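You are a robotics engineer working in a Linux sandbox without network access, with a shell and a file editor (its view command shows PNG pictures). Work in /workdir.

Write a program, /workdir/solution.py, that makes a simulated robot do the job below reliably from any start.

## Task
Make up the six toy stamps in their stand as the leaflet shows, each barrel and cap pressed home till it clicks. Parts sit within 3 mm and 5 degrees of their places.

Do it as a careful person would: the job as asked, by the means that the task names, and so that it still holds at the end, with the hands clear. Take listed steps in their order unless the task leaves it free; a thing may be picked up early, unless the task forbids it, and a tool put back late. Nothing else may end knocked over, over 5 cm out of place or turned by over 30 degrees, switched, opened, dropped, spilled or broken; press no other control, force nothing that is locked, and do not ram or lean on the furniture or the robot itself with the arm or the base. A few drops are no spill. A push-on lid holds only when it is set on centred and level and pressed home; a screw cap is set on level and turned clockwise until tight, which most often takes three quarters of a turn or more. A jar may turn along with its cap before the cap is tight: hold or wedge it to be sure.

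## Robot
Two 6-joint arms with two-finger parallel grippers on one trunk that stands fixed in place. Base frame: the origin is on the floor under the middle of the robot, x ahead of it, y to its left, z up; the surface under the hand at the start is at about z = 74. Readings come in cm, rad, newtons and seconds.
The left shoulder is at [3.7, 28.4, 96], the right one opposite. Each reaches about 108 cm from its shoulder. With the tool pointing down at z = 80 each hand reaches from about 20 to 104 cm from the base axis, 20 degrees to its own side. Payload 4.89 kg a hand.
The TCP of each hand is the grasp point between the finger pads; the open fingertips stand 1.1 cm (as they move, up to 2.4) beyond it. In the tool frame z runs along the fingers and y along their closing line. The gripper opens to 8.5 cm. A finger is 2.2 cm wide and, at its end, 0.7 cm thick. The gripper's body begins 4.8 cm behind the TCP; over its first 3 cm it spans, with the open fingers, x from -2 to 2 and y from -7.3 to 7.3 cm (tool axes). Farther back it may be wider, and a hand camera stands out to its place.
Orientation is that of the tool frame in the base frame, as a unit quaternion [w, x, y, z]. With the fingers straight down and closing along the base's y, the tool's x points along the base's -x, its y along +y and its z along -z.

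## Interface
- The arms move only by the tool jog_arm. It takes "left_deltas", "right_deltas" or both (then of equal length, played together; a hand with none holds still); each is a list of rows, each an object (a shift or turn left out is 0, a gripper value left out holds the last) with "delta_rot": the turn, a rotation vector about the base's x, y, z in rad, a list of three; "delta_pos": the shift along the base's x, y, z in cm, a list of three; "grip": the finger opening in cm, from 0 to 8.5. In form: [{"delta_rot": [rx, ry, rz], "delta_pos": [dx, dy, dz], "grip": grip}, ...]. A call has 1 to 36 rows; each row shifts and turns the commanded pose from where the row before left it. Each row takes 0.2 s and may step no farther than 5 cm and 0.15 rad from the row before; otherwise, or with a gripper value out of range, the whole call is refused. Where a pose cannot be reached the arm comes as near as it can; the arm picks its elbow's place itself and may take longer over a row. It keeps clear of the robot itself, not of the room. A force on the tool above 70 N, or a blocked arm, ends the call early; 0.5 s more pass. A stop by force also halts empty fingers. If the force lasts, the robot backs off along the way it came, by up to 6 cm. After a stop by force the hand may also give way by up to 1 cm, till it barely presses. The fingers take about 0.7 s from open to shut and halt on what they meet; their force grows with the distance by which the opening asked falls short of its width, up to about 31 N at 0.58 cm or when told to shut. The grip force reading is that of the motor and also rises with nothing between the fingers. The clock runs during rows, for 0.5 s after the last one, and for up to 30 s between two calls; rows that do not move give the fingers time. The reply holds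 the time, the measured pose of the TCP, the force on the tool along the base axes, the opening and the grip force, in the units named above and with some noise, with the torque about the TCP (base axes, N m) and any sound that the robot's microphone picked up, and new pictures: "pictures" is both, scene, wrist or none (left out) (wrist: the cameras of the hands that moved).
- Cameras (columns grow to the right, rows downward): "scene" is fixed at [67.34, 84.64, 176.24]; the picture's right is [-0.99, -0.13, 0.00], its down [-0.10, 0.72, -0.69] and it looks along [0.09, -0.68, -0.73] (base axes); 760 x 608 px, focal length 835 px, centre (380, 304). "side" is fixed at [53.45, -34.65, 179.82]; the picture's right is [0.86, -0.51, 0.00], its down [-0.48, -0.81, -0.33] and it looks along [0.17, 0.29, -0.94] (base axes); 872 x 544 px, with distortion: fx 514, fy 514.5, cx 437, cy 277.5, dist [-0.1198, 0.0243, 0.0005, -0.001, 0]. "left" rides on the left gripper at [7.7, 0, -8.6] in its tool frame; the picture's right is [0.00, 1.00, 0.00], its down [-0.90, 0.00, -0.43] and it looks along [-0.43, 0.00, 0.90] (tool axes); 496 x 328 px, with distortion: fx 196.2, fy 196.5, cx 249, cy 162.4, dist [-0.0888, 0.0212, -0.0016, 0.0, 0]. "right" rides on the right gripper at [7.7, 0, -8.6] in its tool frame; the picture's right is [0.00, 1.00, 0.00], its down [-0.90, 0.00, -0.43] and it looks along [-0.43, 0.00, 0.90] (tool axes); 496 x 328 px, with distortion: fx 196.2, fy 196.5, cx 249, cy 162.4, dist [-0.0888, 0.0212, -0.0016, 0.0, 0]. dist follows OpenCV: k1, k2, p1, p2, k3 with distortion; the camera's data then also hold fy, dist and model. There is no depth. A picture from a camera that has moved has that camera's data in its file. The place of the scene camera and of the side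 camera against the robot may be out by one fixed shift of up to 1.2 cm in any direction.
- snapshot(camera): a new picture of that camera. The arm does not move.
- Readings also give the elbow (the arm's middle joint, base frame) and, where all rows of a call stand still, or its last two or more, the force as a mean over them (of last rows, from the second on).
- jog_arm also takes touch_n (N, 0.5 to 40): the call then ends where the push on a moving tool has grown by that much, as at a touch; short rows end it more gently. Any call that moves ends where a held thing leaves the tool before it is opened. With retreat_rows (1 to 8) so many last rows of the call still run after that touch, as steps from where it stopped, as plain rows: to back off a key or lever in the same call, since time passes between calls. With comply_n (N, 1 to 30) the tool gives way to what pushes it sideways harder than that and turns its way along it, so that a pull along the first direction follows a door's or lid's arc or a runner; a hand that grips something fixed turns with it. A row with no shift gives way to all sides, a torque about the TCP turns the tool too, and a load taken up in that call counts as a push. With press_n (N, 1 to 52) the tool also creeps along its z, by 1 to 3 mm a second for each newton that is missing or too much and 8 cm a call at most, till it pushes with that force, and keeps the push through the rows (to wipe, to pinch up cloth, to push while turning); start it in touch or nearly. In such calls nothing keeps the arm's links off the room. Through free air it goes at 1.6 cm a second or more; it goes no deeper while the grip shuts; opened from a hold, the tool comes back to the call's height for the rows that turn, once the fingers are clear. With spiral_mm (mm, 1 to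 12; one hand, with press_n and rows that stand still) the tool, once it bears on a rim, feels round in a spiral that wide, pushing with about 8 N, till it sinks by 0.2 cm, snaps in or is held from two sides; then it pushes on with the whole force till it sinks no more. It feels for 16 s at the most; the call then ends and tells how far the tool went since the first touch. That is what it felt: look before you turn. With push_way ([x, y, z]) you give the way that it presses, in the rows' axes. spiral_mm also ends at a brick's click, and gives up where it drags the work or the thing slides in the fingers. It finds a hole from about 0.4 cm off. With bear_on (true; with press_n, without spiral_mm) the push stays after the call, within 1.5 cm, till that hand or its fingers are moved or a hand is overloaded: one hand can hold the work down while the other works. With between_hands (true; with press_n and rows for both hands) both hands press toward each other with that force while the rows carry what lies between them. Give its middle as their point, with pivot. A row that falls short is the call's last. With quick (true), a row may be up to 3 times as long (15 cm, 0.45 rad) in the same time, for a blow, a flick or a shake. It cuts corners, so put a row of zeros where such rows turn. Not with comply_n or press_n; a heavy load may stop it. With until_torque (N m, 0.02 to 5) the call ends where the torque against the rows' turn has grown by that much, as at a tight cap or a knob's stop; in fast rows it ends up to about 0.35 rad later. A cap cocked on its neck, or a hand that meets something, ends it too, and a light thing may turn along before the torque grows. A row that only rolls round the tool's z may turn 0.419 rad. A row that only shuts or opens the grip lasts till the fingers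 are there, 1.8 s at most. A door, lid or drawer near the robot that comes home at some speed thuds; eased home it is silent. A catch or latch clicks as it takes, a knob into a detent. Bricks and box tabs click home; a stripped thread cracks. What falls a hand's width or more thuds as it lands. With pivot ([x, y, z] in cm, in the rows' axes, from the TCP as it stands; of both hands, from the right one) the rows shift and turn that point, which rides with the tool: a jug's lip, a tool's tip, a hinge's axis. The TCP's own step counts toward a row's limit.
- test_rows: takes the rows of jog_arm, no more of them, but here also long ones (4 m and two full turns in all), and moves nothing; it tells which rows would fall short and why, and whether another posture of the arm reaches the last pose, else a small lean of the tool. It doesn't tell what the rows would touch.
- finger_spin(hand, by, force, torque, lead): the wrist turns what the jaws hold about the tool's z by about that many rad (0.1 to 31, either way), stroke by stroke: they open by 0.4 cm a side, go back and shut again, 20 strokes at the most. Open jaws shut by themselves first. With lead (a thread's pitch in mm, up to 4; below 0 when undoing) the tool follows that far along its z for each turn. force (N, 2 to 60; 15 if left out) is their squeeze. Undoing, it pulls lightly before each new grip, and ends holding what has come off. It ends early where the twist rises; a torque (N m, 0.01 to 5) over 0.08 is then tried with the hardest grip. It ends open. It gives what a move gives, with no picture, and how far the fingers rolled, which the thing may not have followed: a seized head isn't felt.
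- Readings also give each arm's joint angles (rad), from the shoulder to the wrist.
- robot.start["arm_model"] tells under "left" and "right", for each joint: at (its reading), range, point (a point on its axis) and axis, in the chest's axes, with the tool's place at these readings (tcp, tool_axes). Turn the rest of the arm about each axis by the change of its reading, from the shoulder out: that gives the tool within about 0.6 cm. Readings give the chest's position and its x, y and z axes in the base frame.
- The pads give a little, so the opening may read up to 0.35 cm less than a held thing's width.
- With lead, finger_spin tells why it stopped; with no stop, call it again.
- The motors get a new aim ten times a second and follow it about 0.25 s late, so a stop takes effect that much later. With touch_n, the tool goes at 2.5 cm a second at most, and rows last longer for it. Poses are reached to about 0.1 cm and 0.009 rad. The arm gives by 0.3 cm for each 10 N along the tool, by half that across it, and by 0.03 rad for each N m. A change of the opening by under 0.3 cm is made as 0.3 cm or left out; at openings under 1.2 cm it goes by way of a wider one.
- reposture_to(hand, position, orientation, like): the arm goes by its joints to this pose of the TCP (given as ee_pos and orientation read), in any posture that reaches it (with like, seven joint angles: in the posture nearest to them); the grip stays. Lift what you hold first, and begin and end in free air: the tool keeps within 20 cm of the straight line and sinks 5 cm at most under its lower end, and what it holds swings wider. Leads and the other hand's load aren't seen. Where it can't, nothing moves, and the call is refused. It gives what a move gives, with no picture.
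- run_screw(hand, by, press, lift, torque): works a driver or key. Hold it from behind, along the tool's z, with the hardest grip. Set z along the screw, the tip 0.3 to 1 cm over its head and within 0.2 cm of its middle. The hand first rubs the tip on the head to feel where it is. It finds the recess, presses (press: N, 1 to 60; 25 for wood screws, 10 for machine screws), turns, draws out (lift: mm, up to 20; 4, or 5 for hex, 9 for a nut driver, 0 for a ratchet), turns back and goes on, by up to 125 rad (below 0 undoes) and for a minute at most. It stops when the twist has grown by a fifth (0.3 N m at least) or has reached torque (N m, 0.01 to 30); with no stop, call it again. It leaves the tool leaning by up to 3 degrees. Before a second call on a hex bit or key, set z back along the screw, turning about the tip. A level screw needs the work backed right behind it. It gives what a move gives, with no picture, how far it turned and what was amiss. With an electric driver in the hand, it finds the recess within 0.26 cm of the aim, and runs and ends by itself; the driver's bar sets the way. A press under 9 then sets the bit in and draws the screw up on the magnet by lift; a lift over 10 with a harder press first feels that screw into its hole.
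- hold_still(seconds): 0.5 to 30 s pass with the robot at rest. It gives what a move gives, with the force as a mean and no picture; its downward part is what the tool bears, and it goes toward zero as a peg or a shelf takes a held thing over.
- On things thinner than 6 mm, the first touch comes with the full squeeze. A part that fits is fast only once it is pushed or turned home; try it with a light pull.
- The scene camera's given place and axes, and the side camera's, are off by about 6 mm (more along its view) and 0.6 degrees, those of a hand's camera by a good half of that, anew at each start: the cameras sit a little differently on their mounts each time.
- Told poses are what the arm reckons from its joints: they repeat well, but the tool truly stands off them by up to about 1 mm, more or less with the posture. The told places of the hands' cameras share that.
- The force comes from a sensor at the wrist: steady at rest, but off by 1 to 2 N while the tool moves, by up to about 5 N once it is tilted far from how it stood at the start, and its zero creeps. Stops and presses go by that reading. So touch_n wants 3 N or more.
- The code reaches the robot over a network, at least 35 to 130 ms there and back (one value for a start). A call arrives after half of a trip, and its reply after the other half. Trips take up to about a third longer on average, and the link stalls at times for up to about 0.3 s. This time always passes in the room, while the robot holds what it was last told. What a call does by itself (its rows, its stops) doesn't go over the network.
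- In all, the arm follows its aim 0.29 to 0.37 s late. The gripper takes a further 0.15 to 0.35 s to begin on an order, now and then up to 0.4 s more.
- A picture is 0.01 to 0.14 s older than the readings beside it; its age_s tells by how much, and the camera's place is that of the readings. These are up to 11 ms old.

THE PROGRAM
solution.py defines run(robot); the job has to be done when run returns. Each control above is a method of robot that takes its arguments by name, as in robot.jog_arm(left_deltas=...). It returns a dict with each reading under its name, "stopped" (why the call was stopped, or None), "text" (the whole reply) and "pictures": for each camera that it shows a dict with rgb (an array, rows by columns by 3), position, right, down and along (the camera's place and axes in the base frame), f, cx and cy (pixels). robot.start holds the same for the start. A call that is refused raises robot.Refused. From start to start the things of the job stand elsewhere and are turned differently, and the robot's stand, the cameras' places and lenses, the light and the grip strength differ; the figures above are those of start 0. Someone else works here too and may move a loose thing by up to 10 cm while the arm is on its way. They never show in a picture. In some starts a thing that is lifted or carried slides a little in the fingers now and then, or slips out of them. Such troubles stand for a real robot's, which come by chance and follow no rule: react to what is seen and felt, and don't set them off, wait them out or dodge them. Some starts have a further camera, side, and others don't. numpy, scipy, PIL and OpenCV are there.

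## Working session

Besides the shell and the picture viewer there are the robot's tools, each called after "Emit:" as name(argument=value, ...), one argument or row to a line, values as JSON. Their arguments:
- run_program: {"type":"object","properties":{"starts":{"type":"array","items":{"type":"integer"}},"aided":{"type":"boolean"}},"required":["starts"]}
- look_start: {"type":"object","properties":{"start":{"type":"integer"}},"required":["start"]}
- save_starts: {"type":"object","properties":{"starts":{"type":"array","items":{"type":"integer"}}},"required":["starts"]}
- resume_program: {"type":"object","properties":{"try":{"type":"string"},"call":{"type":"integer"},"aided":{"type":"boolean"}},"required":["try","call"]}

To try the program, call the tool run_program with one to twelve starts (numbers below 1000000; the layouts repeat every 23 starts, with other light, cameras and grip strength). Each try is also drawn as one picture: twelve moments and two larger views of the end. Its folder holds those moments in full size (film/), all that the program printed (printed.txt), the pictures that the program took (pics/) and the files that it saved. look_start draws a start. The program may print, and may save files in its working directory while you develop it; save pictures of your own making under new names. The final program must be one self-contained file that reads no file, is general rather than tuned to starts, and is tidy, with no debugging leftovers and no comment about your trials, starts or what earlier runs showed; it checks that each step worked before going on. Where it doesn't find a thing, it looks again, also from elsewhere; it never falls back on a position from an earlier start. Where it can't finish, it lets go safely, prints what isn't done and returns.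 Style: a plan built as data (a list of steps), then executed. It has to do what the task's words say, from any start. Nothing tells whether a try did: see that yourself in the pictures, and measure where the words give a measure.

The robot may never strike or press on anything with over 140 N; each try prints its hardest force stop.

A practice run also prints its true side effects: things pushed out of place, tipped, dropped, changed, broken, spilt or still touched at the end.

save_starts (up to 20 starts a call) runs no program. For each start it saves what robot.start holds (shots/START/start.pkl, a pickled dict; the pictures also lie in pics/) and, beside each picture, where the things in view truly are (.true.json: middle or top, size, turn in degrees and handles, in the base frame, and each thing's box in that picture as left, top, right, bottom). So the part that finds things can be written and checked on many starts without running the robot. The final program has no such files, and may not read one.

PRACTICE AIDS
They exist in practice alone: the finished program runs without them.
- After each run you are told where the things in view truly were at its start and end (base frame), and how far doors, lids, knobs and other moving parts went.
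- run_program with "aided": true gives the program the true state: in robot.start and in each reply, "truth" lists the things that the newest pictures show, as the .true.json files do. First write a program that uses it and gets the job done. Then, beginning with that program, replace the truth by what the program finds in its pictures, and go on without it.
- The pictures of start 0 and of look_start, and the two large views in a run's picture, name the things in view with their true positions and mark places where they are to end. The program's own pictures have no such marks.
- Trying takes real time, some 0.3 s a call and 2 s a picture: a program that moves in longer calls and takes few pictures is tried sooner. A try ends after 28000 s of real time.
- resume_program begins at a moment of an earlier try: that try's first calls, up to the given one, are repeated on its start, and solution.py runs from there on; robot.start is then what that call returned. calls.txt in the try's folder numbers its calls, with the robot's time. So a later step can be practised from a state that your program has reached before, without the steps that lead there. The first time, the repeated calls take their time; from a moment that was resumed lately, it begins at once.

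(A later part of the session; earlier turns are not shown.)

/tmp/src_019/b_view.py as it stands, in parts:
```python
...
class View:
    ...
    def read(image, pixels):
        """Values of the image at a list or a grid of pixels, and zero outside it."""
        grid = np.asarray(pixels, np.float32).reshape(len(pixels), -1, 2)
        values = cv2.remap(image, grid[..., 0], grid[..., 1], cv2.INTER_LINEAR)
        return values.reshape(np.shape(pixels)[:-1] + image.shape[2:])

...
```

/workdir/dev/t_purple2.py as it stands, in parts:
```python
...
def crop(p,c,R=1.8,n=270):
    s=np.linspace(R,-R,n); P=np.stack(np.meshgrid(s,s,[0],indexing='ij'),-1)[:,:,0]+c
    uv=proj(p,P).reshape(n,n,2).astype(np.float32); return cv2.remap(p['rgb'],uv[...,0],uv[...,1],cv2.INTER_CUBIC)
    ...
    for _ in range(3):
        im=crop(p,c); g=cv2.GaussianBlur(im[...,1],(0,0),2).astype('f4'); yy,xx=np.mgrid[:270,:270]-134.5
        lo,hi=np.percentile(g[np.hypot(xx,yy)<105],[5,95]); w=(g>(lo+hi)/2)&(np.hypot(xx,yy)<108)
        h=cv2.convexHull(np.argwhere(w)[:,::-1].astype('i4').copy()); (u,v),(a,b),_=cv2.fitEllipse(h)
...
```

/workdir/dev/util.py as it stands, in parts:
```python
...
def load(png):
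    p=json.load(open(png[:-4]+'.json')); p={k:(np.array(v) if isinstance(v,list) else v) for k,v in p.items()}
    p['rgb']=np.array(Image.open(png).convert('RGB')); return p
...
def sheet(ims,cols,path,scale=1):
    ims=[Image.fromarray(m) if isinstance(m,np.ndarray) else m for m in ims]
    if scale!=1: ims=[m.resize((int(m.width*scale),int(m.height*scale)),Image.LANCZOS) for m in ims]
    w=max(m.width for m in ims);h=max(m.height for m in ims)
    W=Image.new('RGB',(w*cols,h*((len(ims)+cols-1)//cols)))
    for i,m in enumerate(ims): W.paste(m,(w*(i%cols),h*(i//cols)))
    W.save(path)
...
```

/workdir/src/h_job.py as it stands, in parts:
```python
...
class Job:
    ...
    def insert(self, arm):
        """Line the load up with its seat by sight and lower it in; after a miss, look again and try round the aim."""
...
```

View /workdir/v/a.png

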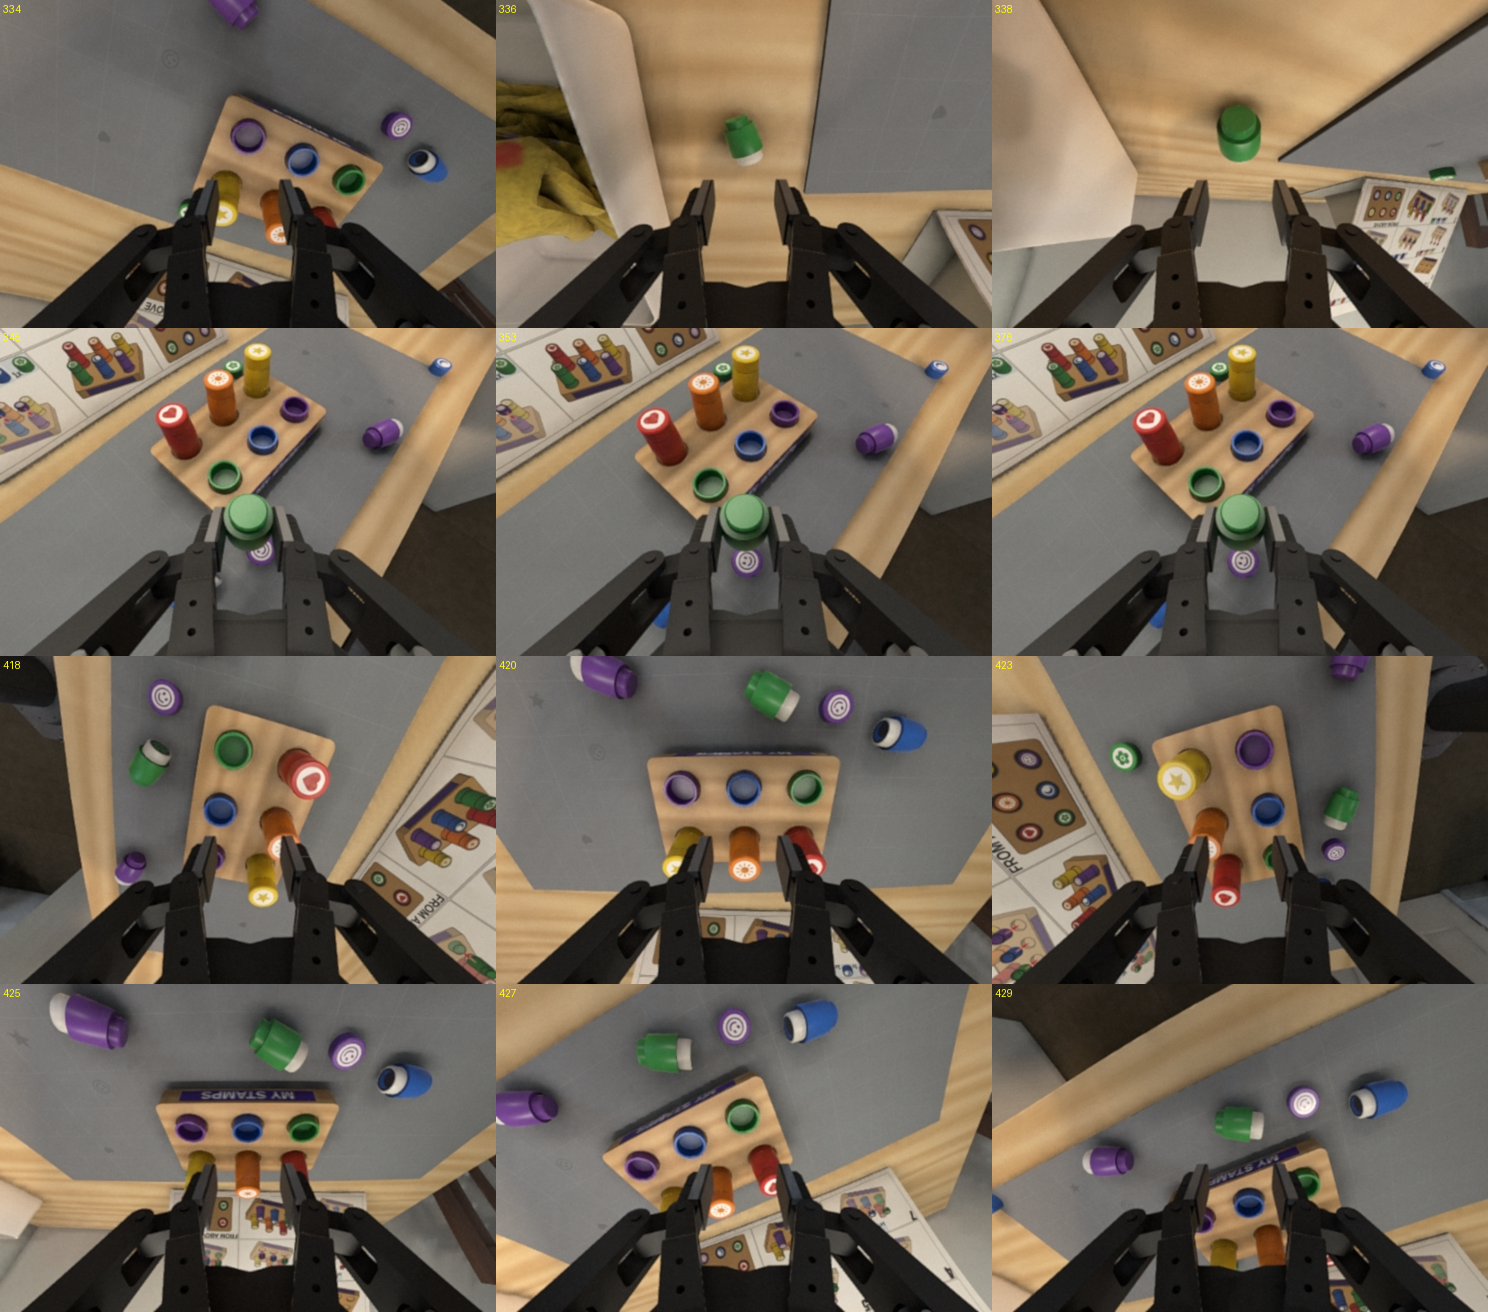

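Emit:
run_program(
  starts=[2025,2027,2028,2030,2032,2034,2035,2037,2038,2041,2042,2044],
  aided=false,
)

```text
start 2025: the program ran to its end; ended at 1106 s after 433 calls; force stops 0; side effects: none; picture: runs/029_start2025/film.png
truly, at the start (base frame, cm): red dust cup middle [79.2, 27.8, 75.5], turned 114.0 degrees; orange dust cup middle [71.2, 8.7, 75.5], turned -142.0 degrees; yellow dust cup middle [71.0, -5.0, 75.5], turned 41.0 degrees; green dust cup middle [86.3, 22.8, 75.5], turned 11.0 degrees; blue dust cup middle [70.7, 30.0, 75.5], turned -48.0 degrees; purple dust cup middle [96.3, 16.3, 75.5], turned -86.0 degrees; red stamp barrel middle [83.2, -31.7, 76.2], turned 142.0 degrees; red picture cap middle [71.5, 20.5, 75.3], turned -116.0 degrees; orange stamp barrel middle [83.8, -16.4, 76.2], turned 174.0 degrees; orange picture cap middle [97.2, 3.1, 75.3], turned -13.0 degrees; yellow stamp barrel middle [91.3, -15.0, 76.2], turned -24.0 degrees; yellow picture cap middle [89.9, 13.5, 75.3], turned 35.0 degrees; green stamp barrel middle [94.9, -7.6, 76.2], turned -60.0 degrees; green picture cap middle [96.2, -35.8, 75.1], turned -9.0 degrees; blue stamp barrel middle [92.5, 22.3, 76.2], turned 102.0 degrees; blue picture cap middle [77.6, -14.6, 75.3], turned 3.0 degrees
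truly, at the end (base frame, cm): red dust cup middle [87.8, 6.4, 77.5], turned 103.0 degrees; orange dust cup middle [87.8, 0.1, 77.5], turned -151.0 degrees; yellow dust cup middle [87.8, -6.0, 77.5], turned 30.0 degrees; green dust cup middle [81.5, 6.4, 77.5], turned -2.0 degrees; blue dust cup middle [81.6, 0.2, 77.5], turned -76.0 degrees; purple dust cup middle [81.7, -6.0, 77.5], turned -98.0 degrees; red stamp barrel middle [87.8, 6.4, 79.6], turned -96.0 degrees; red picture cap middle [87.8, 6.4, 81.7], turned -90.0 degrees; orange stamp barrel middle [87.8, 0.1, 79.6], turned 119.0 degrees; orange picture cap middle [87.8, 0.1, 81.7], turned -17.0 degrees; yellow stamp barrel middle [87.8, -6.0, 79.6], turned -177.0 degrees; yellow picture cap middle [87.8, -6.0, 81.7], turned -17.0 degrees; green stamp barrel middle [81.5, 6.4, 79.6], turned 152.0 degrees; green picture cap middle [81.5, 6.4, 81.7], turned 54.0 degrees; blue stamp barrel middle [81.6, 0.2, 79.6], turned 179.0 degrees; blue picture cap middle [81.6, 0.2, 81.7], turned -91.0 degrees
All six stamps are made up.

start 2027: the program ran to its end; ended at 1255 s after 508 calls; force stops 0; side effects: none; picture: runs/029_start2027/film.png
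truly, at the start (base frame, cm): red dust cup middle [76.7, 13.6, 75.5], turned 81.0 degrees; orange dust cup middle [66.2, -5.6, 75.5], turned -29.0 degrees; yellow dust cup middle [87.6, -47.8, 75.5], turned 8.0 degrees; green dust cup middle [91.8, 12.6, 75.5], turned 41.0 degrees; blue dust cup middle [75.9, 5.2, 75.5], turned -26.0 degrees; purple dust cup middle [67.2, 3.5, 75.5], turned 126.0 degrees; red stamp barrel middle [81.8, -43.1, 76.2], turned -42.0 degrees; red picture cap middle [82.5, -1.0, 75.3], turned 176.0 degrees; orange stamp barrel middle [66.5, -21.2, 76.2], turned 62.0 degrees; orange picture cap middle [65.2, -26.9, 75.3], turned -139.0 degrees; yellow stamp barrel middle [72.8, -47.5, 76.2], turned -56.0 degrees; yellow picture cap middle [66.6, 16.0, 75.3], turned 94.0 degrees; green stamp barrel middle [95.1, -52.2, 75.6], turned -57.0 degrees; green picture cap middle [92.3, -19.5, 75.3], turned -159.0 degrees; blue stamp barrel middle [74.5, -2.1, 76.2], turned -2.0 degrees; blue picture cap middle [63.9, -39.9, 75.3], turned -84.0 degrees
truly, at the end (base frame, cm): red dust cup middle [82.8, -8.7, 77.5], turned 83.0 degrees; orange dust cup middle [82.8, -14.8, 77.5], turned -40.0 degrees; yellow dust cup middle [82.7, -21.0, 77.5], turned 30.0 degrees; green dust cup middle [76.6, -8.6, 77.5], turned 30.0 degrees; blue dust cup middle [76.6, -14.7, 77.5], turned -35.0 degrees; purple dust cup middle [76.6, -21.0, 77.5], turned 100.0 degrees; red stamp barrel middle [82.8, -8.7, 79.6], turned -100.0 degrees; red picture cap middle [82.8, -8.7, 81.7], turned -91.0 degrees; orange stamp barrel middle [82.8, -14.8, 79.6], turned -120.0 degrees; orange picture cap middle [82.8, -14.8, 81.7], turned -125.0 degrees; yellow stamp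 barrel middle [82.7, -21.0, 79.6], turned -157.0 degrees; yellow picture cap middle [82.7, -21.0, 81.7], turned 53.0 degrees; green stamp barrel middle [76.6, -8.6, 79.6], turned 11.0 degrees; green picture cap middle [76.6, -8.6, 81.7], turned -162.0 degrees; blue stamp barrel middle [76.6, -14.7, 79.6], turned -134.0 degrees; blue picture cap middle [76.6, -14.7, 81.7], turned -90.0 degrees
fit the red barrel: the red barrel is no longer between the fingers
fit the yellow cap: the yellow cap is no longer between the fingers
All six stamps are made up.

start 2028: the program ran to its end; ended at 1124 s after 449 calls; force stops 0; side effects: none; picture: runs/029_start2028/film.png
truly, at the start (base frame, cm): red dust cup middle [71.1, 14.1, 75.5], turned 145.0 degrees; orange dust cup middle [92.3, 4.1, 75.5], turned 145.0 degrees; yellow dust cup middle [86.4, -37.1, 75.5], turned -100.0 degrees; green dust cup middle [65.1, 13.0, 75.5], turned -46.0 degrees; blue dust cup middle [74.8, 6.7, 75.5], turned -25.0 degrees; purple dust cup middle [93.1, 12.9, 75.5], turned -134.0 degrees; red stamp barrel middle [63.8, -33.0, 76.2], turned -125.0 degrees; red picture cap middle [80.4, 7.7, 75.3], turned -44.0 degrees; orange stamp barrel middle [89.5, -10.4, 76.2], turned -121.0 degrees; orange picture cap middle [70.2, -17.2, 75.3], turned 12.0 degrees; yellow stamp barrel middle [91.5, -17.3, 76.2], turned -86.0 degrees; yellow picture cap middle [68.9, 7.6, 75.3], turned -13.0 degrees; green stamp barrel middle [83.1, -56.4, 75.6], turned -104.0 degrees; green picture cap middle [88.2, -43.3, 75.3], turned 46.0 degrees; blue stamp barrel middle [67.4, 1.0, 76.2], turned 5.0 degrees; blue picture cap middle [93.5, -33.2, 75.3], turned -9.0 degrees
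truly, at the end (base frame, cm): red dust cup middle [82.8, -3.6, 77.5], turned 135.0 degrees; orange dust cup middle [82.8, -9.7, 77.5], turned 129.0 degrees; yellow dust cup middle [82.9, -15.9, 77.5], turned -90.0 degrees; green dust cup middle [76.7, -3.6, 77.5], turned -59.0 degrees; blue dust cup middle [76.7, -9.7, 77.5], turned -32.0 degrees; purple dust cup middle [76.6, -16.0, 77.5], turned -157.0 degrees; red stamp barrel middle [82.8, -3.6, 79.6], turned -81.0 degrees; red picture cap middle [82.8, -3.6, 81.7], turned -90.0 degrees; orange stamp barrel middle [82.8, -9.7, 79.6], turned -157.0 degrees; orange picture cap middle [82.8, -9.7, 81.7], turned 18.0 degrees; yellow stamp barrel middle [82.9, -15.9, 79.6], turned -138.0 degrees; yellow picture cap middle [82.9, -15.9, 81.7], turned -18.0 degrees; green stamp barrel middle [76.7, -3.6, 79.6], turned 70.0 degrees; green picture cap middle [76.7, -3.6, 81.7], turned 53.0 degrees; blue stamp barrel middle [76.7, -9.7, 79.6], turned -179.0 degrees; blue picture cap middle [76.7, -9.7, 81.7], turned -89.0 degrees
All six stamps are made up.

start 2030: the program ran to its end; ended at 1044 s after 430 calls; force stops 0; side effects: none; picture: runs/029_start2030/film.png
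truly, at the start (base frame, cm): red dust cup middle [65.2, 11.5, 75.5], turned -13.0 degrees; orange dust cup middle [65.9, 21.5, 75.5], turned -81.0 degrees; yellow dust cup middle [92.1, -21.6, 75.5], turned 121.0 degrees; green dust cup middle [76.5, 10.6, 75.5], turned -127.0 degrees; blue dust cup middle [73.6, 20.8, 75.5], turned 43.0 degrees; purple dust cup middle [83.9, 10.3, 75.5], turned -58.0 degrees; red stamp barrel middle [78.1, -46.3, 75.8], turned -135.0 degrees; red picture cap middle [91.5, 6.7, 75.3], turned -105.0 degrees; orange stamp barrel middle [69.7, -37.2, 76.2], turned -51.0 degrees; orange picture cap middle [63.6, 0.9, 75.3], turned 126.0 degrees; yellow stamp barrel middle [85.3, -46.1, 75.9], turned -111.0 degrees; yellow picture cap middle [70.0, -0.4, 75.3], turned 7.0 degrees; green stamp barrel middle [71.0, -54.4, 75.6], turned 132.0 degrees; green picture cap middle [74.5, -22.8, 75.3], turned 92.0 degrees; blue stamp barrel middle [70.9, 14.9, 76.2], turned -13.0 degrees; blue picture cap middle [66.0, -18.3, 75.3], turned -62.0 degrees
truly, at the end (base frame, cm): red dust cup middle [82.8, -3.6, 77.5], turned -14.0 degrees; orange dust cup middle [82.8, -9.8, 77.5], turned -107.0 degrees; yellow dust cup middle [82.9, -16.0, 77.5], turned 119.0 degrees; green dust cup middle [76.6, -3.6, 77.5], turned -139.0 degrees; blue dust cup middle [76.7, -9.9, 77.5], turned 20.0 degrees; purple dust cup middle [76.6, -16.0, 77.5], turned -68.0 degrees; red stamp barrel middle [82.8, -3.6, 79.6], turned -107.0 degrees; red picture cap middle [82.8, -3.6, 81.7], turned -90.0 degrees; orange stamp barrel middle [82.8, -9.8, 79.6], turned -115.0 degrees; orange picture cap middle [82.8, -9.8, 81.7], turned 126.0 degrees; yellow stamp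 barrel middle [82.9, -16.0, 79.6], turned -157.0 degrees; yellow picture cap middle [82.9, -16.0, 81.7], turned -17.0 degrees; green stamp barrel middle [76.6, -3.6, 79.6], turned 116.0 degrees; green picture cap middle [76.6, -3.6, 81.7], turned 53.0 degrees; blue stamp barrel middle [76.7, -9.9, 79.6], turned 169.0 degrees; blue picture cap middle [76.7, -9.9, 81.7], turned -90.0 degrees
All six stamps are made up.

start 2032: the program ran to its end; ended at 1118 s after 445 calls; force stops 0; side effects: none; picture: runs/029_start2032/film.png
truly, at the start (base frame, cm): red dust cup middle [81.8, 29.0, 75.5], turned -94.0 degrees; orange dust cup middle [76.5, 14.7, 75.5], turned -156.0 degrees; yellow dust cup middle [68.0, -8.4, 75.5], turned 63.0 degrees; green dust cup middle [87.8, 27.9, 75.5], turned -129.0 degrees; blue dust cup middle [64.7, 30.0, 75.5], turned 64.0 degrees; purple dust cup middle [70.0, 23.8, 75.5], turned 95.0 degrees; red stamp barrel middle [79.7, -30.9, 76.2], turned -42.0 degrees; red picture cap middle [69.7, 9.8, 75.3], turned -73.0 degrees; orange stamp barrel middle [93.6, -9.9, 76.2], turned -126.0 degrees; orange picture cap middle [63.7, 1.2, 75.3], turned 124.0 degrees; yellow stamp barrel middle [69.7, -15.8, 76.2], turned -54.0 degrees; yellow picture cap middle [90.2, 9.1, 75.3], turned 70.0 degrees; green stamp barrel middle [65.4, -28.8, 76.2], turned -71.0 degrees; green picture cap middle [93.2, 2.0, 75.3], turned -5.0 degrees; blue stamp barrel middle [69.6, 18.3, 76.2], turned 23.0 degrees; blue picture cap middle [91.5, -35.5, 75.1], turned -153.0 degrees
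truly, at the end (base frame, cm): red dust cup middle [82.9, 6.3, 77.5], turned -105.0 degrees; orange dust cup middle [82.8, 0.2, 77.5], turned -168.0 degrees; yellow dust cup middle [82.8, -6.0, 77.5], turned 46.0 degrees; green dust cup middle [76.7, 6.4, 77.5], turned -142.0 degrees; blue dust cup middle [76.7, 0.1, 77.5], turned 55.0 degrees; purple dust cup middle [76.7, -6.0, 77.5], turned 49.0 degrees; red stamp barrel middle [82.9, 6.3, 79.6], turned 177.0 degrees; red picture cap middle [82.9, 6.3, 81.7], turned -89.0 degrees; orange stamp barrel middle [82.8, 0.2, 79.6], turned -131.0 degrees; orange picture cap middle [82.8, 0.2, 81.7], turned 127.0 degrees; yellow stamp barrel middle [82.8, -6.0, 79.6], turned -179.0 degrees; yellow picture cap middle [82.8, -6.0, 81.7], turned 54.0 degrees; green stamp barrel middle [76.7, 6.4, 79.6], turned 118.0 degrees; green picture cap middle [76.7, 6.4, 81.7], turned 55.0 degrees; blue stamp barrel middle [76.7, 0.1, 79.6], turned -168.0 degrees; blue picture cap middle [76.7, 0.1, 81.7], turned -89.0 degrees
fit the yellow cup: the fingers met something on the way down to the yellow cup
fit the blue cap: the blue cap is no longer between the fingers
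All six stamps are made up.

start 2034: the program ran to its end; ended at 1058 s after 428 calls; force stops 0; side effects: none; picture: runs/029_start2034/film.png
truly, at the start (base frame, cm): red dust cup middle [77.6, 19.5, 75.5], turned -11.0 degrees; orange dust cup middle [66.9, 8.0, 75.5], turned -141.0 degrees; yellow dust cup middle [65.7, -13.9, 75.5], turned -118.0 degrees; green dust cup middle [84.9, 31.0, 75.5], turned -179.0 degrees; blue dust cup middle [92.8, 24.2, 75.5], turned 58.0 degrees; purple dust cup middle [74.3, 31.0, 75.5], turned -37.0 degrees; red stamp barrel middle [80.3, -29.9, 76.2], turned -111.0 degrees; red picture cap middle [85.0, 13.3, 75.3], turned -68.0 degrees; orange stamp barrel middle [78.6, -16.4, 76.2], turned 34.0 degrees; orange picture cap middle [85.7, -20.0, 75.3], turned -137.0 degrees; yellow stamp barrel middle [71.7, -13.0, 76.2], turned 129.0 degrees; yellow picture cap middle [84.2, 20.7, 75.3], turned -137.0 degrees; green stamp barrel middle [74.0, -44.8, 75.6], turned 99.0 degrees; green picture cap middle [65.2, -29.7, 75.3], turned 15.0 degrees; blue stamp barrel middle [68.7, 28.5, 76.2], turned -3.0 degrees; blue picture cap middle [66.1, -6.1, 75.3], turned 28.0 degrees
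truly, at the end (base frame, cm): red dust cup middle [82.8, 6.4, 77.5], turned -23.0 degrees; orange dust cup middle [82.8, 0.2, 77.5], turned -141.0 degrees; yellow dust cup middle [82.7, -6.0, 77.5], turned -119.0 degrees; green dust cup middle [76.6, 6.4, 77.5], turned 157.0 degrees; blue dust cup middle [76.7, 0.2, 77.5], turned 30.0 degrees; purple dust cup middle [76.6, -6.0, 77.5], turned -37.0 degrees; red stamp barrel middle [82.8, 6.4, 79.6], turned 169.0 degrees; red picture cap middle [82.8, 6.4, 81.7], turned -90.0 degrees; orange stamp barrel middle [82.8, 0.2, 79.6], turned -156.0 degrees; orange picture cap middle [82.8, 0.2, 81.7], turned -126.0 degrees; yellow stamp barrel middle [82.7, -6.0, 79.6], turned -61.0 degrees; yellow picture cap middle [82.7, -6.0, 81.7], turned -162.0 degrees; green stamp barrel middle [76.6, 6.4, 79.6], turned -180.0 degrees; green picture cap middle [76.6, 6.4, 81.7], turned 53.0 degrees; blue stamp barrel middle [76.7, 0.2, 79.6], turned -134.0 degrees; blue picture cap middle [76.7, 0.2, 81.7], turned -89.0 degrees
fit the green cap: the green cap, or something beside it, has moved
All six stamps are made up.

start 2035: the program ran to its end; ended at 1345 s after 554 calls; force stops 0; side effects: none; picture: runs/029_start2035/film.png
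truly, at the start (base frame, cm): red dust cup middle [79.9, 34.2, 75.5], turned -90.0 degrees; orange dust cup middle [80.1, 21.8, 75.5], turned 37.0 degrees; yellow dust cup middle [75.1, -11.4, 75.5], turned 0.0 degrees; green dust cup middle [78.7, 27.2, 75.5], turned -90.0 degrees; blue dust cup middle [93.0, 32.6, 75.5], turned 174.0 degrees; purple dust cup middle [69.2, 28.8, 75.5], turned -177.0 degrees; red stamp barrel middle [66.4, -17.8, 76.2], turned -47.0 degrees; red picture cap middle [64.4, 18.9, 75.3], turned 139.0 degrees; orange stamp barrel middle [80.4, -34.4, 75.6], turned 37.0 degrees; orange picture cap middle [68.6, 9.9, 75.3], turned -59.0 degrees; yellow stamp barrel middle [69.7, 0.9, 76.2], turned 45.0 degrees; yellow picture cap middle [92.9, 14.9, 75.3], turned 70.0 degrees; green stamp barrel middle [67.6, -23.6, 76.2], turned -178.0 degrees; green picture cap middle [77.3, -22.1, 75.3], turned 38.0 degrees; blue stamp barrel middle [71.8, 18.4, 76.2], turned 109.0 degrees; blue picture cap middle [92.7, -28.8, 75.3], turned -143.0 degrees
truly, at the end (base frame, cm): red dust cup middle [82.8, 11.3, 77.5], turned -104.0 degrees; orange dust cup middle [82.9, 5.1, 77.5], turned 28.0 degrees; yellow dust cup middle [82.8, -1.0, 77.5], turned -14.0 degrees; green dust cup middle [76.6, 11.3, 77.5], turned -102.0 degrees; blue dust cup middle [76.6, 5.1, 77.5], turned 120.0 degrees; purple dust cup middle [76.7, -1.1, 77.5], turned 159.0 degrees; red stamp barrel middle [82.8, 11.3, 79.6], turned -180.0 degrees; red picture cap middle [82.8, 11.3, 81.7], turned -90.0 degrees; orange stamp barrel middle [82.9, 5.1, 79.6], turned 89.0 degrees; orange picture cap middle [82.9, 5.1, 81.7], turned -55.0 degrees; yellow stamp barrel middle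 [82.8, -1.1, 79.6], turned -178.0 degrees; yellow picture cap middle [82.8, -1.1, 81.7], turned 53.0 degrees; green stamp barrel middle [76.6, 11.3, 79.6], turned 152.0 degrees; green picture cap middle [76.6, 11.3, 81.7], turned 54.0 degrees; blue stamp barrel middle [76.6, 5.1, 79.6], turned -157.0 degrees; blue picture cap middle [76.6, 5.1, 81.7], turned -90.0 degrees
fit the red cup: the fingers shut to 2.5 cm, which is not the width of the red cup
fit the red barrel: the red barrel did not go into its seat
fit the blue cup: the blue cup is no longer between the fingers
All six stamps are made up.

start 2037: the program ran to its end; ended at 1091 s after 452 calls; force stops 0; side effects: none; picture: runs/029_start2037/film.png
truly, at the start (base frame, cm): red dust cup middle [76.7, 28.8, 75.5], turned 98.0 degrees; orange dust cup middle [74.5, 15.1, 75.5], turned -44.0 degrees; yellow dust cup middle [93.5, -12.9, 75.5], turned 21.0 degrees; green dust cup middle [71.1, 21.9, 75.5], turned -15.0 degrees; blue dust cup middle [68.8, 30.1, 75.5], turned 22.0 degrees; purple dust cup middle [90.7, 22.0, 75.5], turned -158.0 degrees; red stamp barrel middle [81.6, -31.3, 76.2], turned -165.0 degrees; red picture cap middle [65.0, 9.0, 75.3], turned -3.0 degrees; orange stamp barrel middle [91.8, -6.2, 76.2], turned 142.0 degrees; orange picture cap middle [65.8, -0.1, 75.3], turned 132.0 degrees; yellow stamp barrel middle [92.6, -30.9, 76.2], turned -24.0 degrees; yellow picture cap middle [82.3, 21.4, 75.3], turned 160.0 degrees; green stamp barrel middle [79.9, -16.8, 76.2], turned 178.0 degrees; green picture cap middle [65.1, -14.4, 75.3], turned -105.0 degrees; blue stamp barrel middle [65.8, 22.4, 76.2], turned 6.0 degrees; blue picture cap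 middle [67.6, -32.0, 75.3], turned -107.0 degrees
truly, at the end (base frame, cm): red dust cup middle [82.8, 6.3, 77.5], turned 92.0 degrees; orange dust cup middle [82.8, 0.2, 77.5], turned -60.0 degrees; yellow dust cup middle [82.9, -6.0, 77.5], turned 32.0 degrees; green dust cup middle [76.6, 6.4, 77.5], turned -28.0 degrees; blue dust cup middle [76.6, 0.1, 77.5], turned -5.0 degrees; purple dust cup middle [76.7, -6.0, 77.5], turned 178.0 degrees; red stamp barrel middle [82.8, 6.3, 79.6], turned -123.0 degrees; red picture cap middle [82.8, 6.3, 81.7], turned -91.0 degrees; orange stamp barrel middle [82.8, 0.2, 79.6], turned -131.0 degrees; orange picture cap middle [82.8, 0.2, 81.7], turned 126.0 degrees; yellow stamp barrel middle [82.9, -6.0, 79.6], turned -157.0 degrees; yellow picture cap middle [82.9, -6.0, 81.7], turned 126.0 degrees; green stamp barrel middle [76.6, 6.4, 79.6], turned 111.0 degrees; green picture cap middle [76.6, 6.4, 81.7], turned -89.0 degrees; blue stamp barrel middle [76.6, 0.1, 79.6], turned -179.0 degrees; blue picture cap middle [76.6, 0.1, 81.7], turned -92.0 degrees
fit the orange cup: the orange cup, or something beside it, has moved
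fit the red barrel: the red barrel is no longer between the fingers
All six stamps are made up.

start 2038: the program ran to its end; ended at 1158 s after 469 calls; force stops 0; side effects: none; picture: runs/029_start2038/film.png
truly, at the start (base frame, cm): red dust cup middle [79.9, 34.2, 75.5], turned -90.0 degrees; orange dust cup middle [91.6, 16.7, 75.5], turned 86.0 degrees; yellow dust cup middle [75.5, -21.9, 75.5], turned -10.0 degrees; green dust cup middle [64.9, 26.7, 75.5], turned 159.0 degrees; blue dust cup middle [83.5, 18.8, 75.5], turned -90.0 degrees; purple dust cup middle [86.0, 36.4, 75.5], turned 16.0 degrees; red stamp barrel middle [86.5, -27.7, 76.2], turned 85.0 degrees; red picture cap middle [74.9, 33.0, 75.3], turned 74.0 degrees; orange stamp barrel middle [91.6, 2.3, 76.2], turned 70.0 degrees; orange picture cap middle [90.7, 9.4, 75.3], turned -66.0 degrees; yellow stamp barrel middle [64.3, -17.4, 76.2], turned -146.0 degrees; yellow picture cap middle [88.7, 21.6, 75.3], turned 104.0 degrees; green stamp barrel middle [93.7, -11.2, 76.2], turned 117.0 degrees; green picture cap middle [68.8, 1.7, 75.3], turned 143.0 degrees; blue stamp barrel middle [82.5, 23.3, 76.2], turned -160.0 degrees; blue picture cap middle [87.0, -19.6, 75.3], turned 16.0 degrees
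truly, at the end (base frame, cm): red dust cup middle [82.9, 11.4, 77.5], turned -103.0 degrees; orange dust cup middle [82.8, 5.2, 77.5], turned 72.0 degrees; yellow dust cup middle [82.8, -1.0, 77.5], turned -11.0 degrees; green dust cup middle [76.7, 11.4, 77.5], turned 166.0 degrees; blue dust cup middle [76.7, 5.2, 77.5], turned -64.0 degrees; purple dust cup middle [76.7, -1.1, 77.5], turned -8.0 degrees; red stamp barrel middle [82.9, 11.4, 79.6], turned -65.0 degrees; red picture cap middle [82.9, 11.4, 81.7], turned -91.0 degrees; orange stamp barrel middle [82.8, 5.2, 79.6], turned 97.0 degrees; orange picture cap middle [82.8, 5.2, 81.7], turned -54.0 degrees; yellow stamp barrel middle [82.8, -1.0, 79.6], turned -66.0 degrees; yellow picture cap middle [82.8, -1.0, 81.7], turned 54.0 degrees; green stamp barrel middle [76.7, 11.4, 79.6], turned -177.0 degrees; green picture cap middle [76.7, 11.4, 81.7], turned 124.0 degrees; blue stamp barrel middle [76.7, 5.2, 79.6], turned -158.0 degrees; blue picture cap middle [76.7, 5.2, 81.7], turned -90.0 degrees
fit the green cup: the green cup, or something beside it, has moved
All six stamps are made up.

start 2041: the program ran to its end; ended at 994 s after 418 calls; force stops 0; side effects: none; picture: runs/029_start2041/film.png
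truly, at the start (base frame, cm): red dust cup middle [78.0, 34.5, 75.5], turned -18.0 degrees; orange dust cup middle [92.5, 27.0, 75.5], turned 109.0 degrees; yellow dust cup middle [77.9, -8.2, 75.5], turned -45.0 degrees; green dust cup middle [73.0, 21.5, 75.5], turned -117.0 degrees; blue dust cup middle [70.0, 36.6, 75.5], turned -33.0 degrees; purple dust cup middle [84.1, 28.2, 75.5], turned -10.0 degrees; red stamp barrel middle [81.3, -19.1, 76.2], turned 91.0 degrees; red picture cap middle [70.5, 15.3, 75.3], turned 83.0 degrees; orange stamp barrel middle [70.0, 4.2, 76.2], turned 20.0 degrees; orange picture cap middle [64.8, -20.2, 75.3], turned -59.0 degrees; yellow stamp barrel middle [63.7, -4.4, 76.2], turned 133.0 degrees; yellow picture cap middle [67.4, 28.6, 75.3], turned -42.0 degrees; green stamp barrel middle [71.7, -15.7, 76.2], turned 92.0 degrees; green picture cap middle [94.8, -22.1, 75.1], turned -120.0 degrees; blue stamp barrel middle [79.5, 20.1, 76.2], turned 28.0 degrees; blue picture cap middle [68.9, -29.0, 75.3], turned 167.0 degrees
truly, at the end (base frame, cm): red dust cup middle [82.8, 11.3, 77.5], turned -30.0 degrees; orange dust cup middle [82.8, 5.1, 77.5], turned 95.0 degrees; yellow dust cup middle [82.8, -1.1, 77.5], turned -57.0 degrees; green dust cup middle [76.6, 11.3, 77.5], turned -126.0 degrees; blue dust cup middle [76.6, 5.2, 77.5], turned -59.0 degrees; purple dust cup middle [76.7, -1.1, 77.5], turned -34.0 degrees; red stamp barrel middle [82.8, 11.3, 79.6], turned -57.0 degrees; red picture cap middle [82.8, 11.3, 81.7], turned -90.0 degrees; orange stamp barrel middle [82.8, 5.1, 79.6], turned 106.0 degrees; orange picture cap middle [82.8, 5.1, 81.7], turned -54.0 degrees; yellow stamp barrel middle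 [82.8, -1.1, 79.6], turned -59.0 degrees; yellow picture cap middle [82.8, -1.1, 81.7], turned -90.0 degrees; green stamp barrel middle [76.6, 11.3, 79.6], turned 126.0 degrees; green picture cap middle [76.6, 11.3, 81.7], turned -90.0 degrees; blue stamp barrel middle [76.6, 5.2, 79.6], turned -150.0 degrees; blue picture cap middle [76.6, 5.2, 81.7], turned -89.0 degrees
All six stamps are made up.

start 2042: the program ran to its end; ended at 1197 s after 480 calls; force stops 0; side effects: none; picture: runs/029_start2042/film.png
truly, at the start (base frame, cm): red dust cup middle [65.9, 33.2, 75.5], turned -94.0 degrees; orange dust cup middle [76.7, 19.2, 75.5], turned 54.0 degrees; yellow dust cup middle [92.1, -7.0, 75.5], turned -16.0 degrees; green dust cup middle [77.7, 35.0, 75.5], turned -164.0 degrees; blue dust cup middle [77.8, 26.9, 75.5], turned 117.0 degrees; purple dust cup middle [90.8, 16.9, 75.5], turned -79.0 degrees; red stamp barrel middle [96.3, 2.9, 75.6], turned 65.0 degrees; red picture cap middle [66.1, 26.9, 75.3], turned 32.0 degrees; orange stamp barrel middle [76.8, -18.9, 76.2], turned 33.0 degrees; orange picture cap middle [62.5, -9.0, 75.1], turned 47.0 degrees; yellow stamp barrel middle [66.4, 1.1, 76.2], turned 1.0 degrees; yellow picture cap middle [71.6, 29.3, 75.3], turned -19.0 degrees; green stamp barrel middle [67.7, -29.2, 76.2], turned 25.0 degrees; green picture cap middle [69.6, 7.0, 75.3], turned -177.0 degrees; blue stamp barrel middle [69.4, 17.8, 76.2], turned -34.0 degrees; blue picture cap middle [81.9, -12.1, 75.3], turned 71.0 degrees
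truly, at the end (base frame, cm): red dust cup middle [82.8, 11.4, 77.5], turned -108.0 degrees; orange dust cup middle [82.9, 5.1, 77.5], turned 42.0 degrees; yellow dust cup middle [82.9, -1.1, 77.5], turned -18.0 degrees; green dust cup middle [76.7, 11.3, 77.5], turned 172.0 degrees; blue dust cup middle [76.7, 5.2, 77.5], turned 104.0 degrees; purple dust cup middle [76.7, -1.1, 77.5], turned -92.0 degrees; red stamp barrel middle [82.8, 11.4, 79.6], turned -15.0 degrees; red picture cap middle [82.8, 11.4, 81.7], turned -90.0 degrees; orange stamp barrel middle [82.9, 5.1, 79.6], turned -85.0 degrees; orange picture cap middle [82.9, 5.1, 81.7], turned 56.0 degrees; yellow stamp barrel middle [82.9, -1.1, 79.6], turned 153.0 degrees; yellow picture cap middle [82.9, -1.1, 81.7], turned -19.0 degrees; green stamp barrel middle [76.7, 11.3, 79.6], turned -71.0 degrees; green picture cap middle [76.7, 11.3, 81.7], turned -163.0 degrees; blue stamp barrel middle [76.7, 5.2, 79.6], turned -155.0 degrees; blue picture cap middle [76.7, 5.2, 81.7], turned -90.0 degrees
fit the green barrel: the green barrel is no longer between the fingers
All six stamps are made up.

start 2044: the program ran to its end; ended at 1145 s after 463 calls; force stops 0; side effects: none; picture: runs/029_start2044/film.png
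truly, at the start (base frame, cm): red dust cup middle [80.3, 22.0, 75.5], turned 147.0 degrees; orange dust cup middle [72.5, 23.0, 75.5], turned -112.0 degrees; yellow dust cup middle [69.0, -40.2, 75.4], turned -118.0 degrees; green dust cup middle [87.6, 19.1, 75.5], turned -2.0 degrees; blue dust cup middle [73.8, 5.4, 75.5], turned -4.0 degrees; purple dust cup middle [83.7, 9.0, 75.5], turned 158.0 degrees; red stamp barrel middle [96.5, -11.0, 76.2], turned -176.0 degrees; red picture cap middle [71.8, 15.7, 75.3], turned 147.0 degrees; orange stamp barrel middle [88.9, -28.2, 76.2], turned 48.0 degrees; orange picture cap middle [67.7, 4.6, 75.2], turned -3.0 degrees; yellow stamp barrel middle [72.4, -5.1, 76.2], turned -86.0 degrees; yellow picture cap middle [97.0, 6.2, 75.3], turned -71.0 degrees; green stamp barrel middle [98.5, -5.4, 76.2], turned 118.0 degrees; green picture cap middle [79.9, -36.6, 75.3], turned 60.0 degrees; blue stamp barrel middle [78.0, 10.3, 76.2], turned -79.0 degrees; blue picture cap middle [95.5, -40.7, 75.1], turned -56.0 degrees
truly, at the end (base frame, cm): red dust cup middle [87.8, 1.4, 77.5], turned 135.0 degrees; orange dust cup middle [87.9, -4.8, 77.5], turned -124.0 degrees; yellow dust cup middle [87.8, -11.0, 77.5], turned -53.0 degrees; green dust cup middle [81.6, 1.4, 77.5], turned -13.0 degrees; blue dust cup middle [81.7, -4.9, 77.5], turned -16.0 degrees; purple dust cup middle [81.6, -11.0, 77.5], turned 135.0 degrees; red stamp barrel middle [87.8, 1.4, 79.6], turned 169.0 degrees; red picture cap middle [87.8, 1.4, 81.7], turned -90.0 degrees; orange stamp barrel middle [87.9, -4.8, 79.6], turned -179.0 degrees; orange picture cap middle [87.9, -4.8, 81.7], turned 19.0 degrees; yellow stamp barrel middle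 [87.8, -11.0, 79.6], turned -156.0 degrees; yellow picture cap middle [87.8, -11.0, 81.7], turned -89.0 degrees; green stamp barrel middle [81.6, 1.4, 79.6], turned 144.0 degrees; green picture cap middle [81.6, 1.4, 81.7], turned 53.0 degrees; blue stamp barrel middle [81.7, -4.9, 79.6], turned -157.0 degrees; blue picture cap middle [81.7, -4.9, 81.7], turned -90.0 degrees
All six stamps are made up.
```

```bash
cd /workdir && python3 dev/t_purple2.py 029 && cp v/a.png v/purple029.png && for r in 2032 2035; do ls runs/029_start$r/pics/*.png | xargs -n1 basename | head -64 | sed 's/.png//' | tr '\n' ' '; echo; done
```

```text
029_start2025 [81.4  -6.24 82.39] label dia 2.11 mirror axis 1.0 deg 0.97
029_start2027 [ 76.53 -21.45  82.39] label dia 2.41 mirror axis 12.5 deg 0.27
029_start2028 [ 76.59 -16.62  82.39] label dia 2.51 mirror axis 7.5 deg 0.30
029_start2030 [ 76.42 -15.69  82.39] label dia 2.08 mirror axis 1.0 deg 0.95
029_start2032 [76.78 -6.1  82.39] label dia 2.25 mirror axis -1.0 deg 0.97
029_start2034 [76.65 -6.42 82.39] label dia 2.14 mirror axis -1.5 deg 0.96
029_start2035 [77.08 -1.15 82.39] label dia 2.10 mirror axis -0.5 deg 0.95
029_start2037 [76.48 -5.82 82.39] label dia 2.15 mirror axis -0.5 deg 0.92
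029_start2038 [76.78 -1.05 82.39] label dia 2.14 mirror axis 1.5 deg 0.95
029_start2041 [76.5  -0.86 82.39] label dia 2.17 mirror axis 1.0 deg 0.96
029_start2042 [76.85 -0.64 82.39] label dia 2.12 mirror axis -0.5 deg 0.90
029_start2044 [ 81.21 -10.96  82.39] label dia 2.11 mirror axis 0.5 deg 0.96
000_left 000_right 000_scene 000_side 004_left 006_left 009_left 011_left 014_left 016_left 020_right 023_right 025_right 028_right 030_right 033_right 036_right 039_right 042_right 045_right 050_left 053_left 056_left 059_left 062_left 064_left 070_left 080_left 083_left 085_left 091_left 100_left 104_right 106_right 111_right 113_right 116_right 118_right 120_right 123_right 125_right 131_right 139_right 141_right 144_right 151_right 158_right 177_right 185_right 187_right 190_right 196_right 203_right 209_right 212_right 218_right 225_right 232_left 234_left 240_left 248_left 250_left 253_left 255_left 
000_left 000_right 000_scene 000_side 004_left 006_left 009_left 011_left 014_left 016_left 020_right 023_right 025_right 028_right 030_right 033_right 036_right 039_right 042_right 045_right 049_left 052_left 055_left 058_left 062_left 064_left 072_left 074_left 077_left 079_left 082_left 084_left 086_left 089_left 095_left 103_left 106_left 108_left 114_left 123_left 127_right 129_right 135_right 142_right 145_right 147_right 153_right 160_right 181_right 221_right 223_right 225_right 228_right 231_left 235_right 237_right 242_right 250_right 258_right 260_right 271_right 273_right 279_right 286_right xargs: basename: terminated by signal 13
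xargs: basename: terminated by signal 13
```

View /workdir/v/purple029.png

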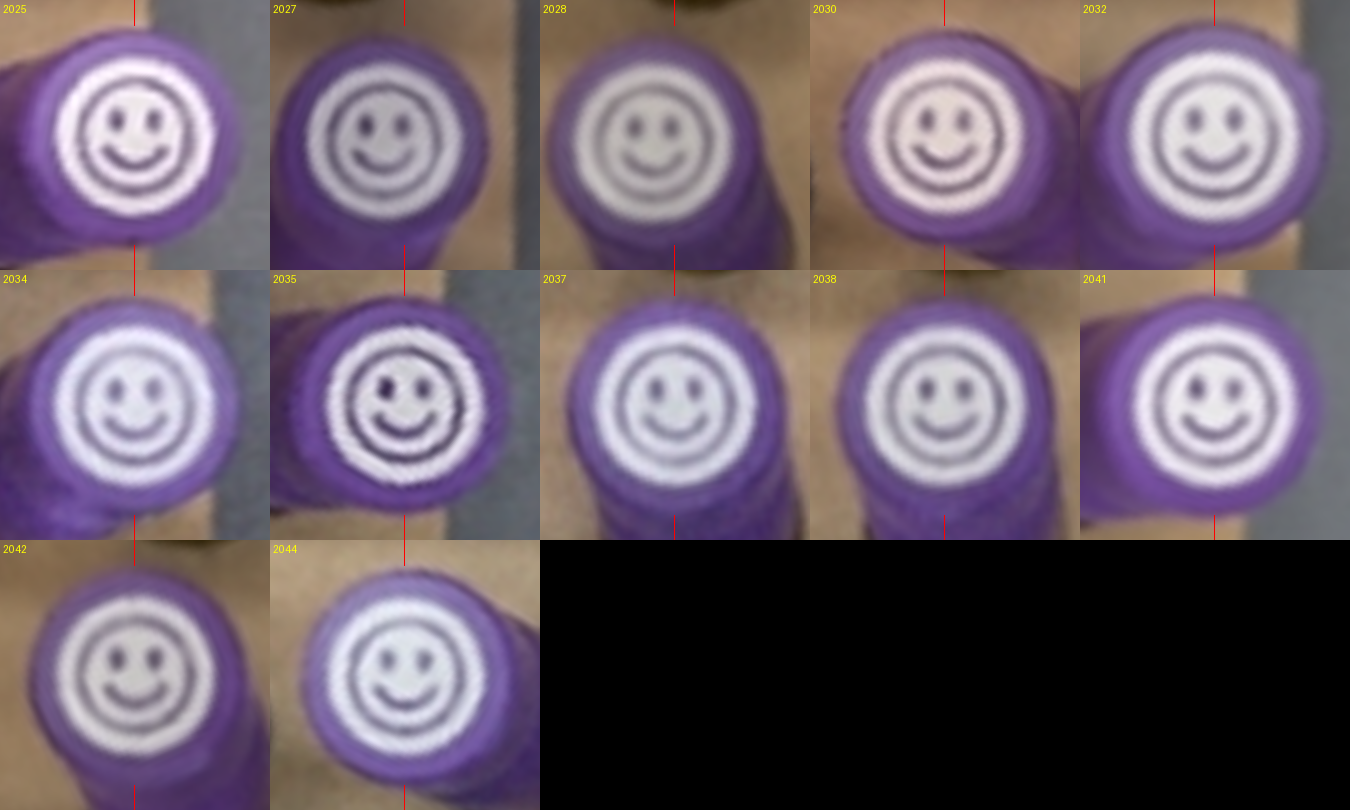

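```bash
cd /workdir && python3 - <<'E'
import re
s=open('dev/t_purple2.py').read()
s=s.replace("""        im=crop(p,c); g=cv2.GaussianBlur(im[...,1],(0,0),2).astype('f4'); yy,xx=np.mgrid[:270,:270]-134.5
""","""        im=crop(p,c); yy,xx=np.mgrid[:270,:270]-134.5
        g=cv2.GaussianBlur(im[...,1].astype('f4'),(0,0),1.5); rr=np.hypot(*(np.mgrid[:201,:201]-100))
        T=(((rr>64)&(rr<80))/((rr>64)&(rr<80)).sum()-0.5*((rr>84)&(rr<100))/((rr>84)&(rr<100)).sum()-0.5*((rr>53)&(rr<60))/((rr>53)&(rr<60)).sum()).astype('f4')
        M=cv2.filter2D(g,-1,T); M[np.hypot(xx,yy)>45]=-1e9; v,u=np.unravel_index(M.argmax(),M.shape)
        c=c+np.array([-(v-134.5),-(u-134.5),0])*3.6/269
        im=crop(p,c); g=cv2.GaussianBlur(im[...,1],(0,0),2).astype('f4')
""").replace("np.hypot(xx,yy)<108)","np.hypot(xx,yy)<95)")
open('dev/t_purple2.py','w').write(s)
E
python3 dev/t_purple2.py 028; python3 dev/t_purple2.py 029; python3 - <<'E'
import sys,glob; sys.path.insert(0,'/workdir/dev')
from util import *
from PIL import ImageDraw
ims=[]
for r,n in [(2032,'104_right'),(2032,'106_right'),(2032,'111_right'),(2035,'062_left'),(2035,'064_left'),(2035,'072_left'),(2035,'147_right'),(2035,'153_right'),(2035,'181_right')]:
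    I=Image.fromarray(load(f'/workdir/runs/029_start{r}/pics/{n}.png')['rgb']); ImageDraw.Draw(I).text((3,3),f'{r} {n}',fill='yellow'); ims.append(I)
sheet(ims,3,'/workdir/v/b.png',1)
E
```

```text
028_start1012 [ 81.77 -11.37  82.39] label dia 2.17 mirror axis 3.0 deg 0.69
028_start1014 [ 76.78 -10.87  82.39] label dia 2.13 mirror axis -2.0 deg 0.90
028_start1017 [ 76.45 -11.73  82.39] label dia 2.18 mirror axis -0.5 deg 0.91
028_start1019 [ 76.52 -15.87  82.39] label dia 2.11 mirror axis 1.5 deg 0.96
028_start1021 [ 81.4  -15.76  82.39] label dia 2.10 mirror axis 0.0 deg 0.91
028_start1024 [ 76.89 -10.83  82.39] label dia 2.22 mirror axis 1.0 deg 0.90
028_start1027 [ 81.65 -11.57  82.39] label dia 2.11 mirror axis -0.5 deg 0.94
028_start1028 [ 76.32 -10.94  82.39] label dia 2.12 mirror axis 0.5 deg 0.87
028_start1031 [76.59 -1.23 82.39] label dia 2.21 mirror axis 2.0 deg 0.96
028_start1033 [ 76.24 -15.99  82.39] label dia 2.18 mirror axis 3.0 deg 0.82
029_start2025 [81.4  -6.24 82.39] label dia 2.11 mirror axis 1.0 deg 0.97
029_start2027 [ 76.46 -21.18  82.39] label dia 2.07 mirror axis 0.0 deg 0.77
029_start2028 [ 76.5  -16.32  82.39] label dia 2.13 mirror axis 0.0 deg 0.91
029_start2030 [ 76.42 -15.69  82.39] label dia 2.08 mirror axis 1.0 deg 0.95
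029_start2032 [76.78 -6.1  82.39] label dia 2.25 mirror axis -1.0 deg 0.97
029_start2034 [76.65 -6.42 82.39] label dia 2.14 mirror axis -1.5 deg 0.96
029_start2035 [77.08 -1.15 82.39] label dia 2.10 mirror axis -0.5 deg 0.94
029_start2037 [76.47 -5.82 82.39] label dia 2.15 mirror axis -0.5 deg 0.92
029_start2038 [76.79 -1.05 82.39] label dia 2.15 mirror axis 1.5 deg 0.95
029_start2041 [76.5  -0.86 82.39] label dia 2.17 mirror axis 1.0 deg 0.96
029_start2042 [76.85 -0.64 82.39] label dia 2.12 mirror axis -0.5 deg 0.90
029_start2044 [ 81.21 -10.96  82.39] label dia 2.11 mirror axis 0.5 deg 0.96
```

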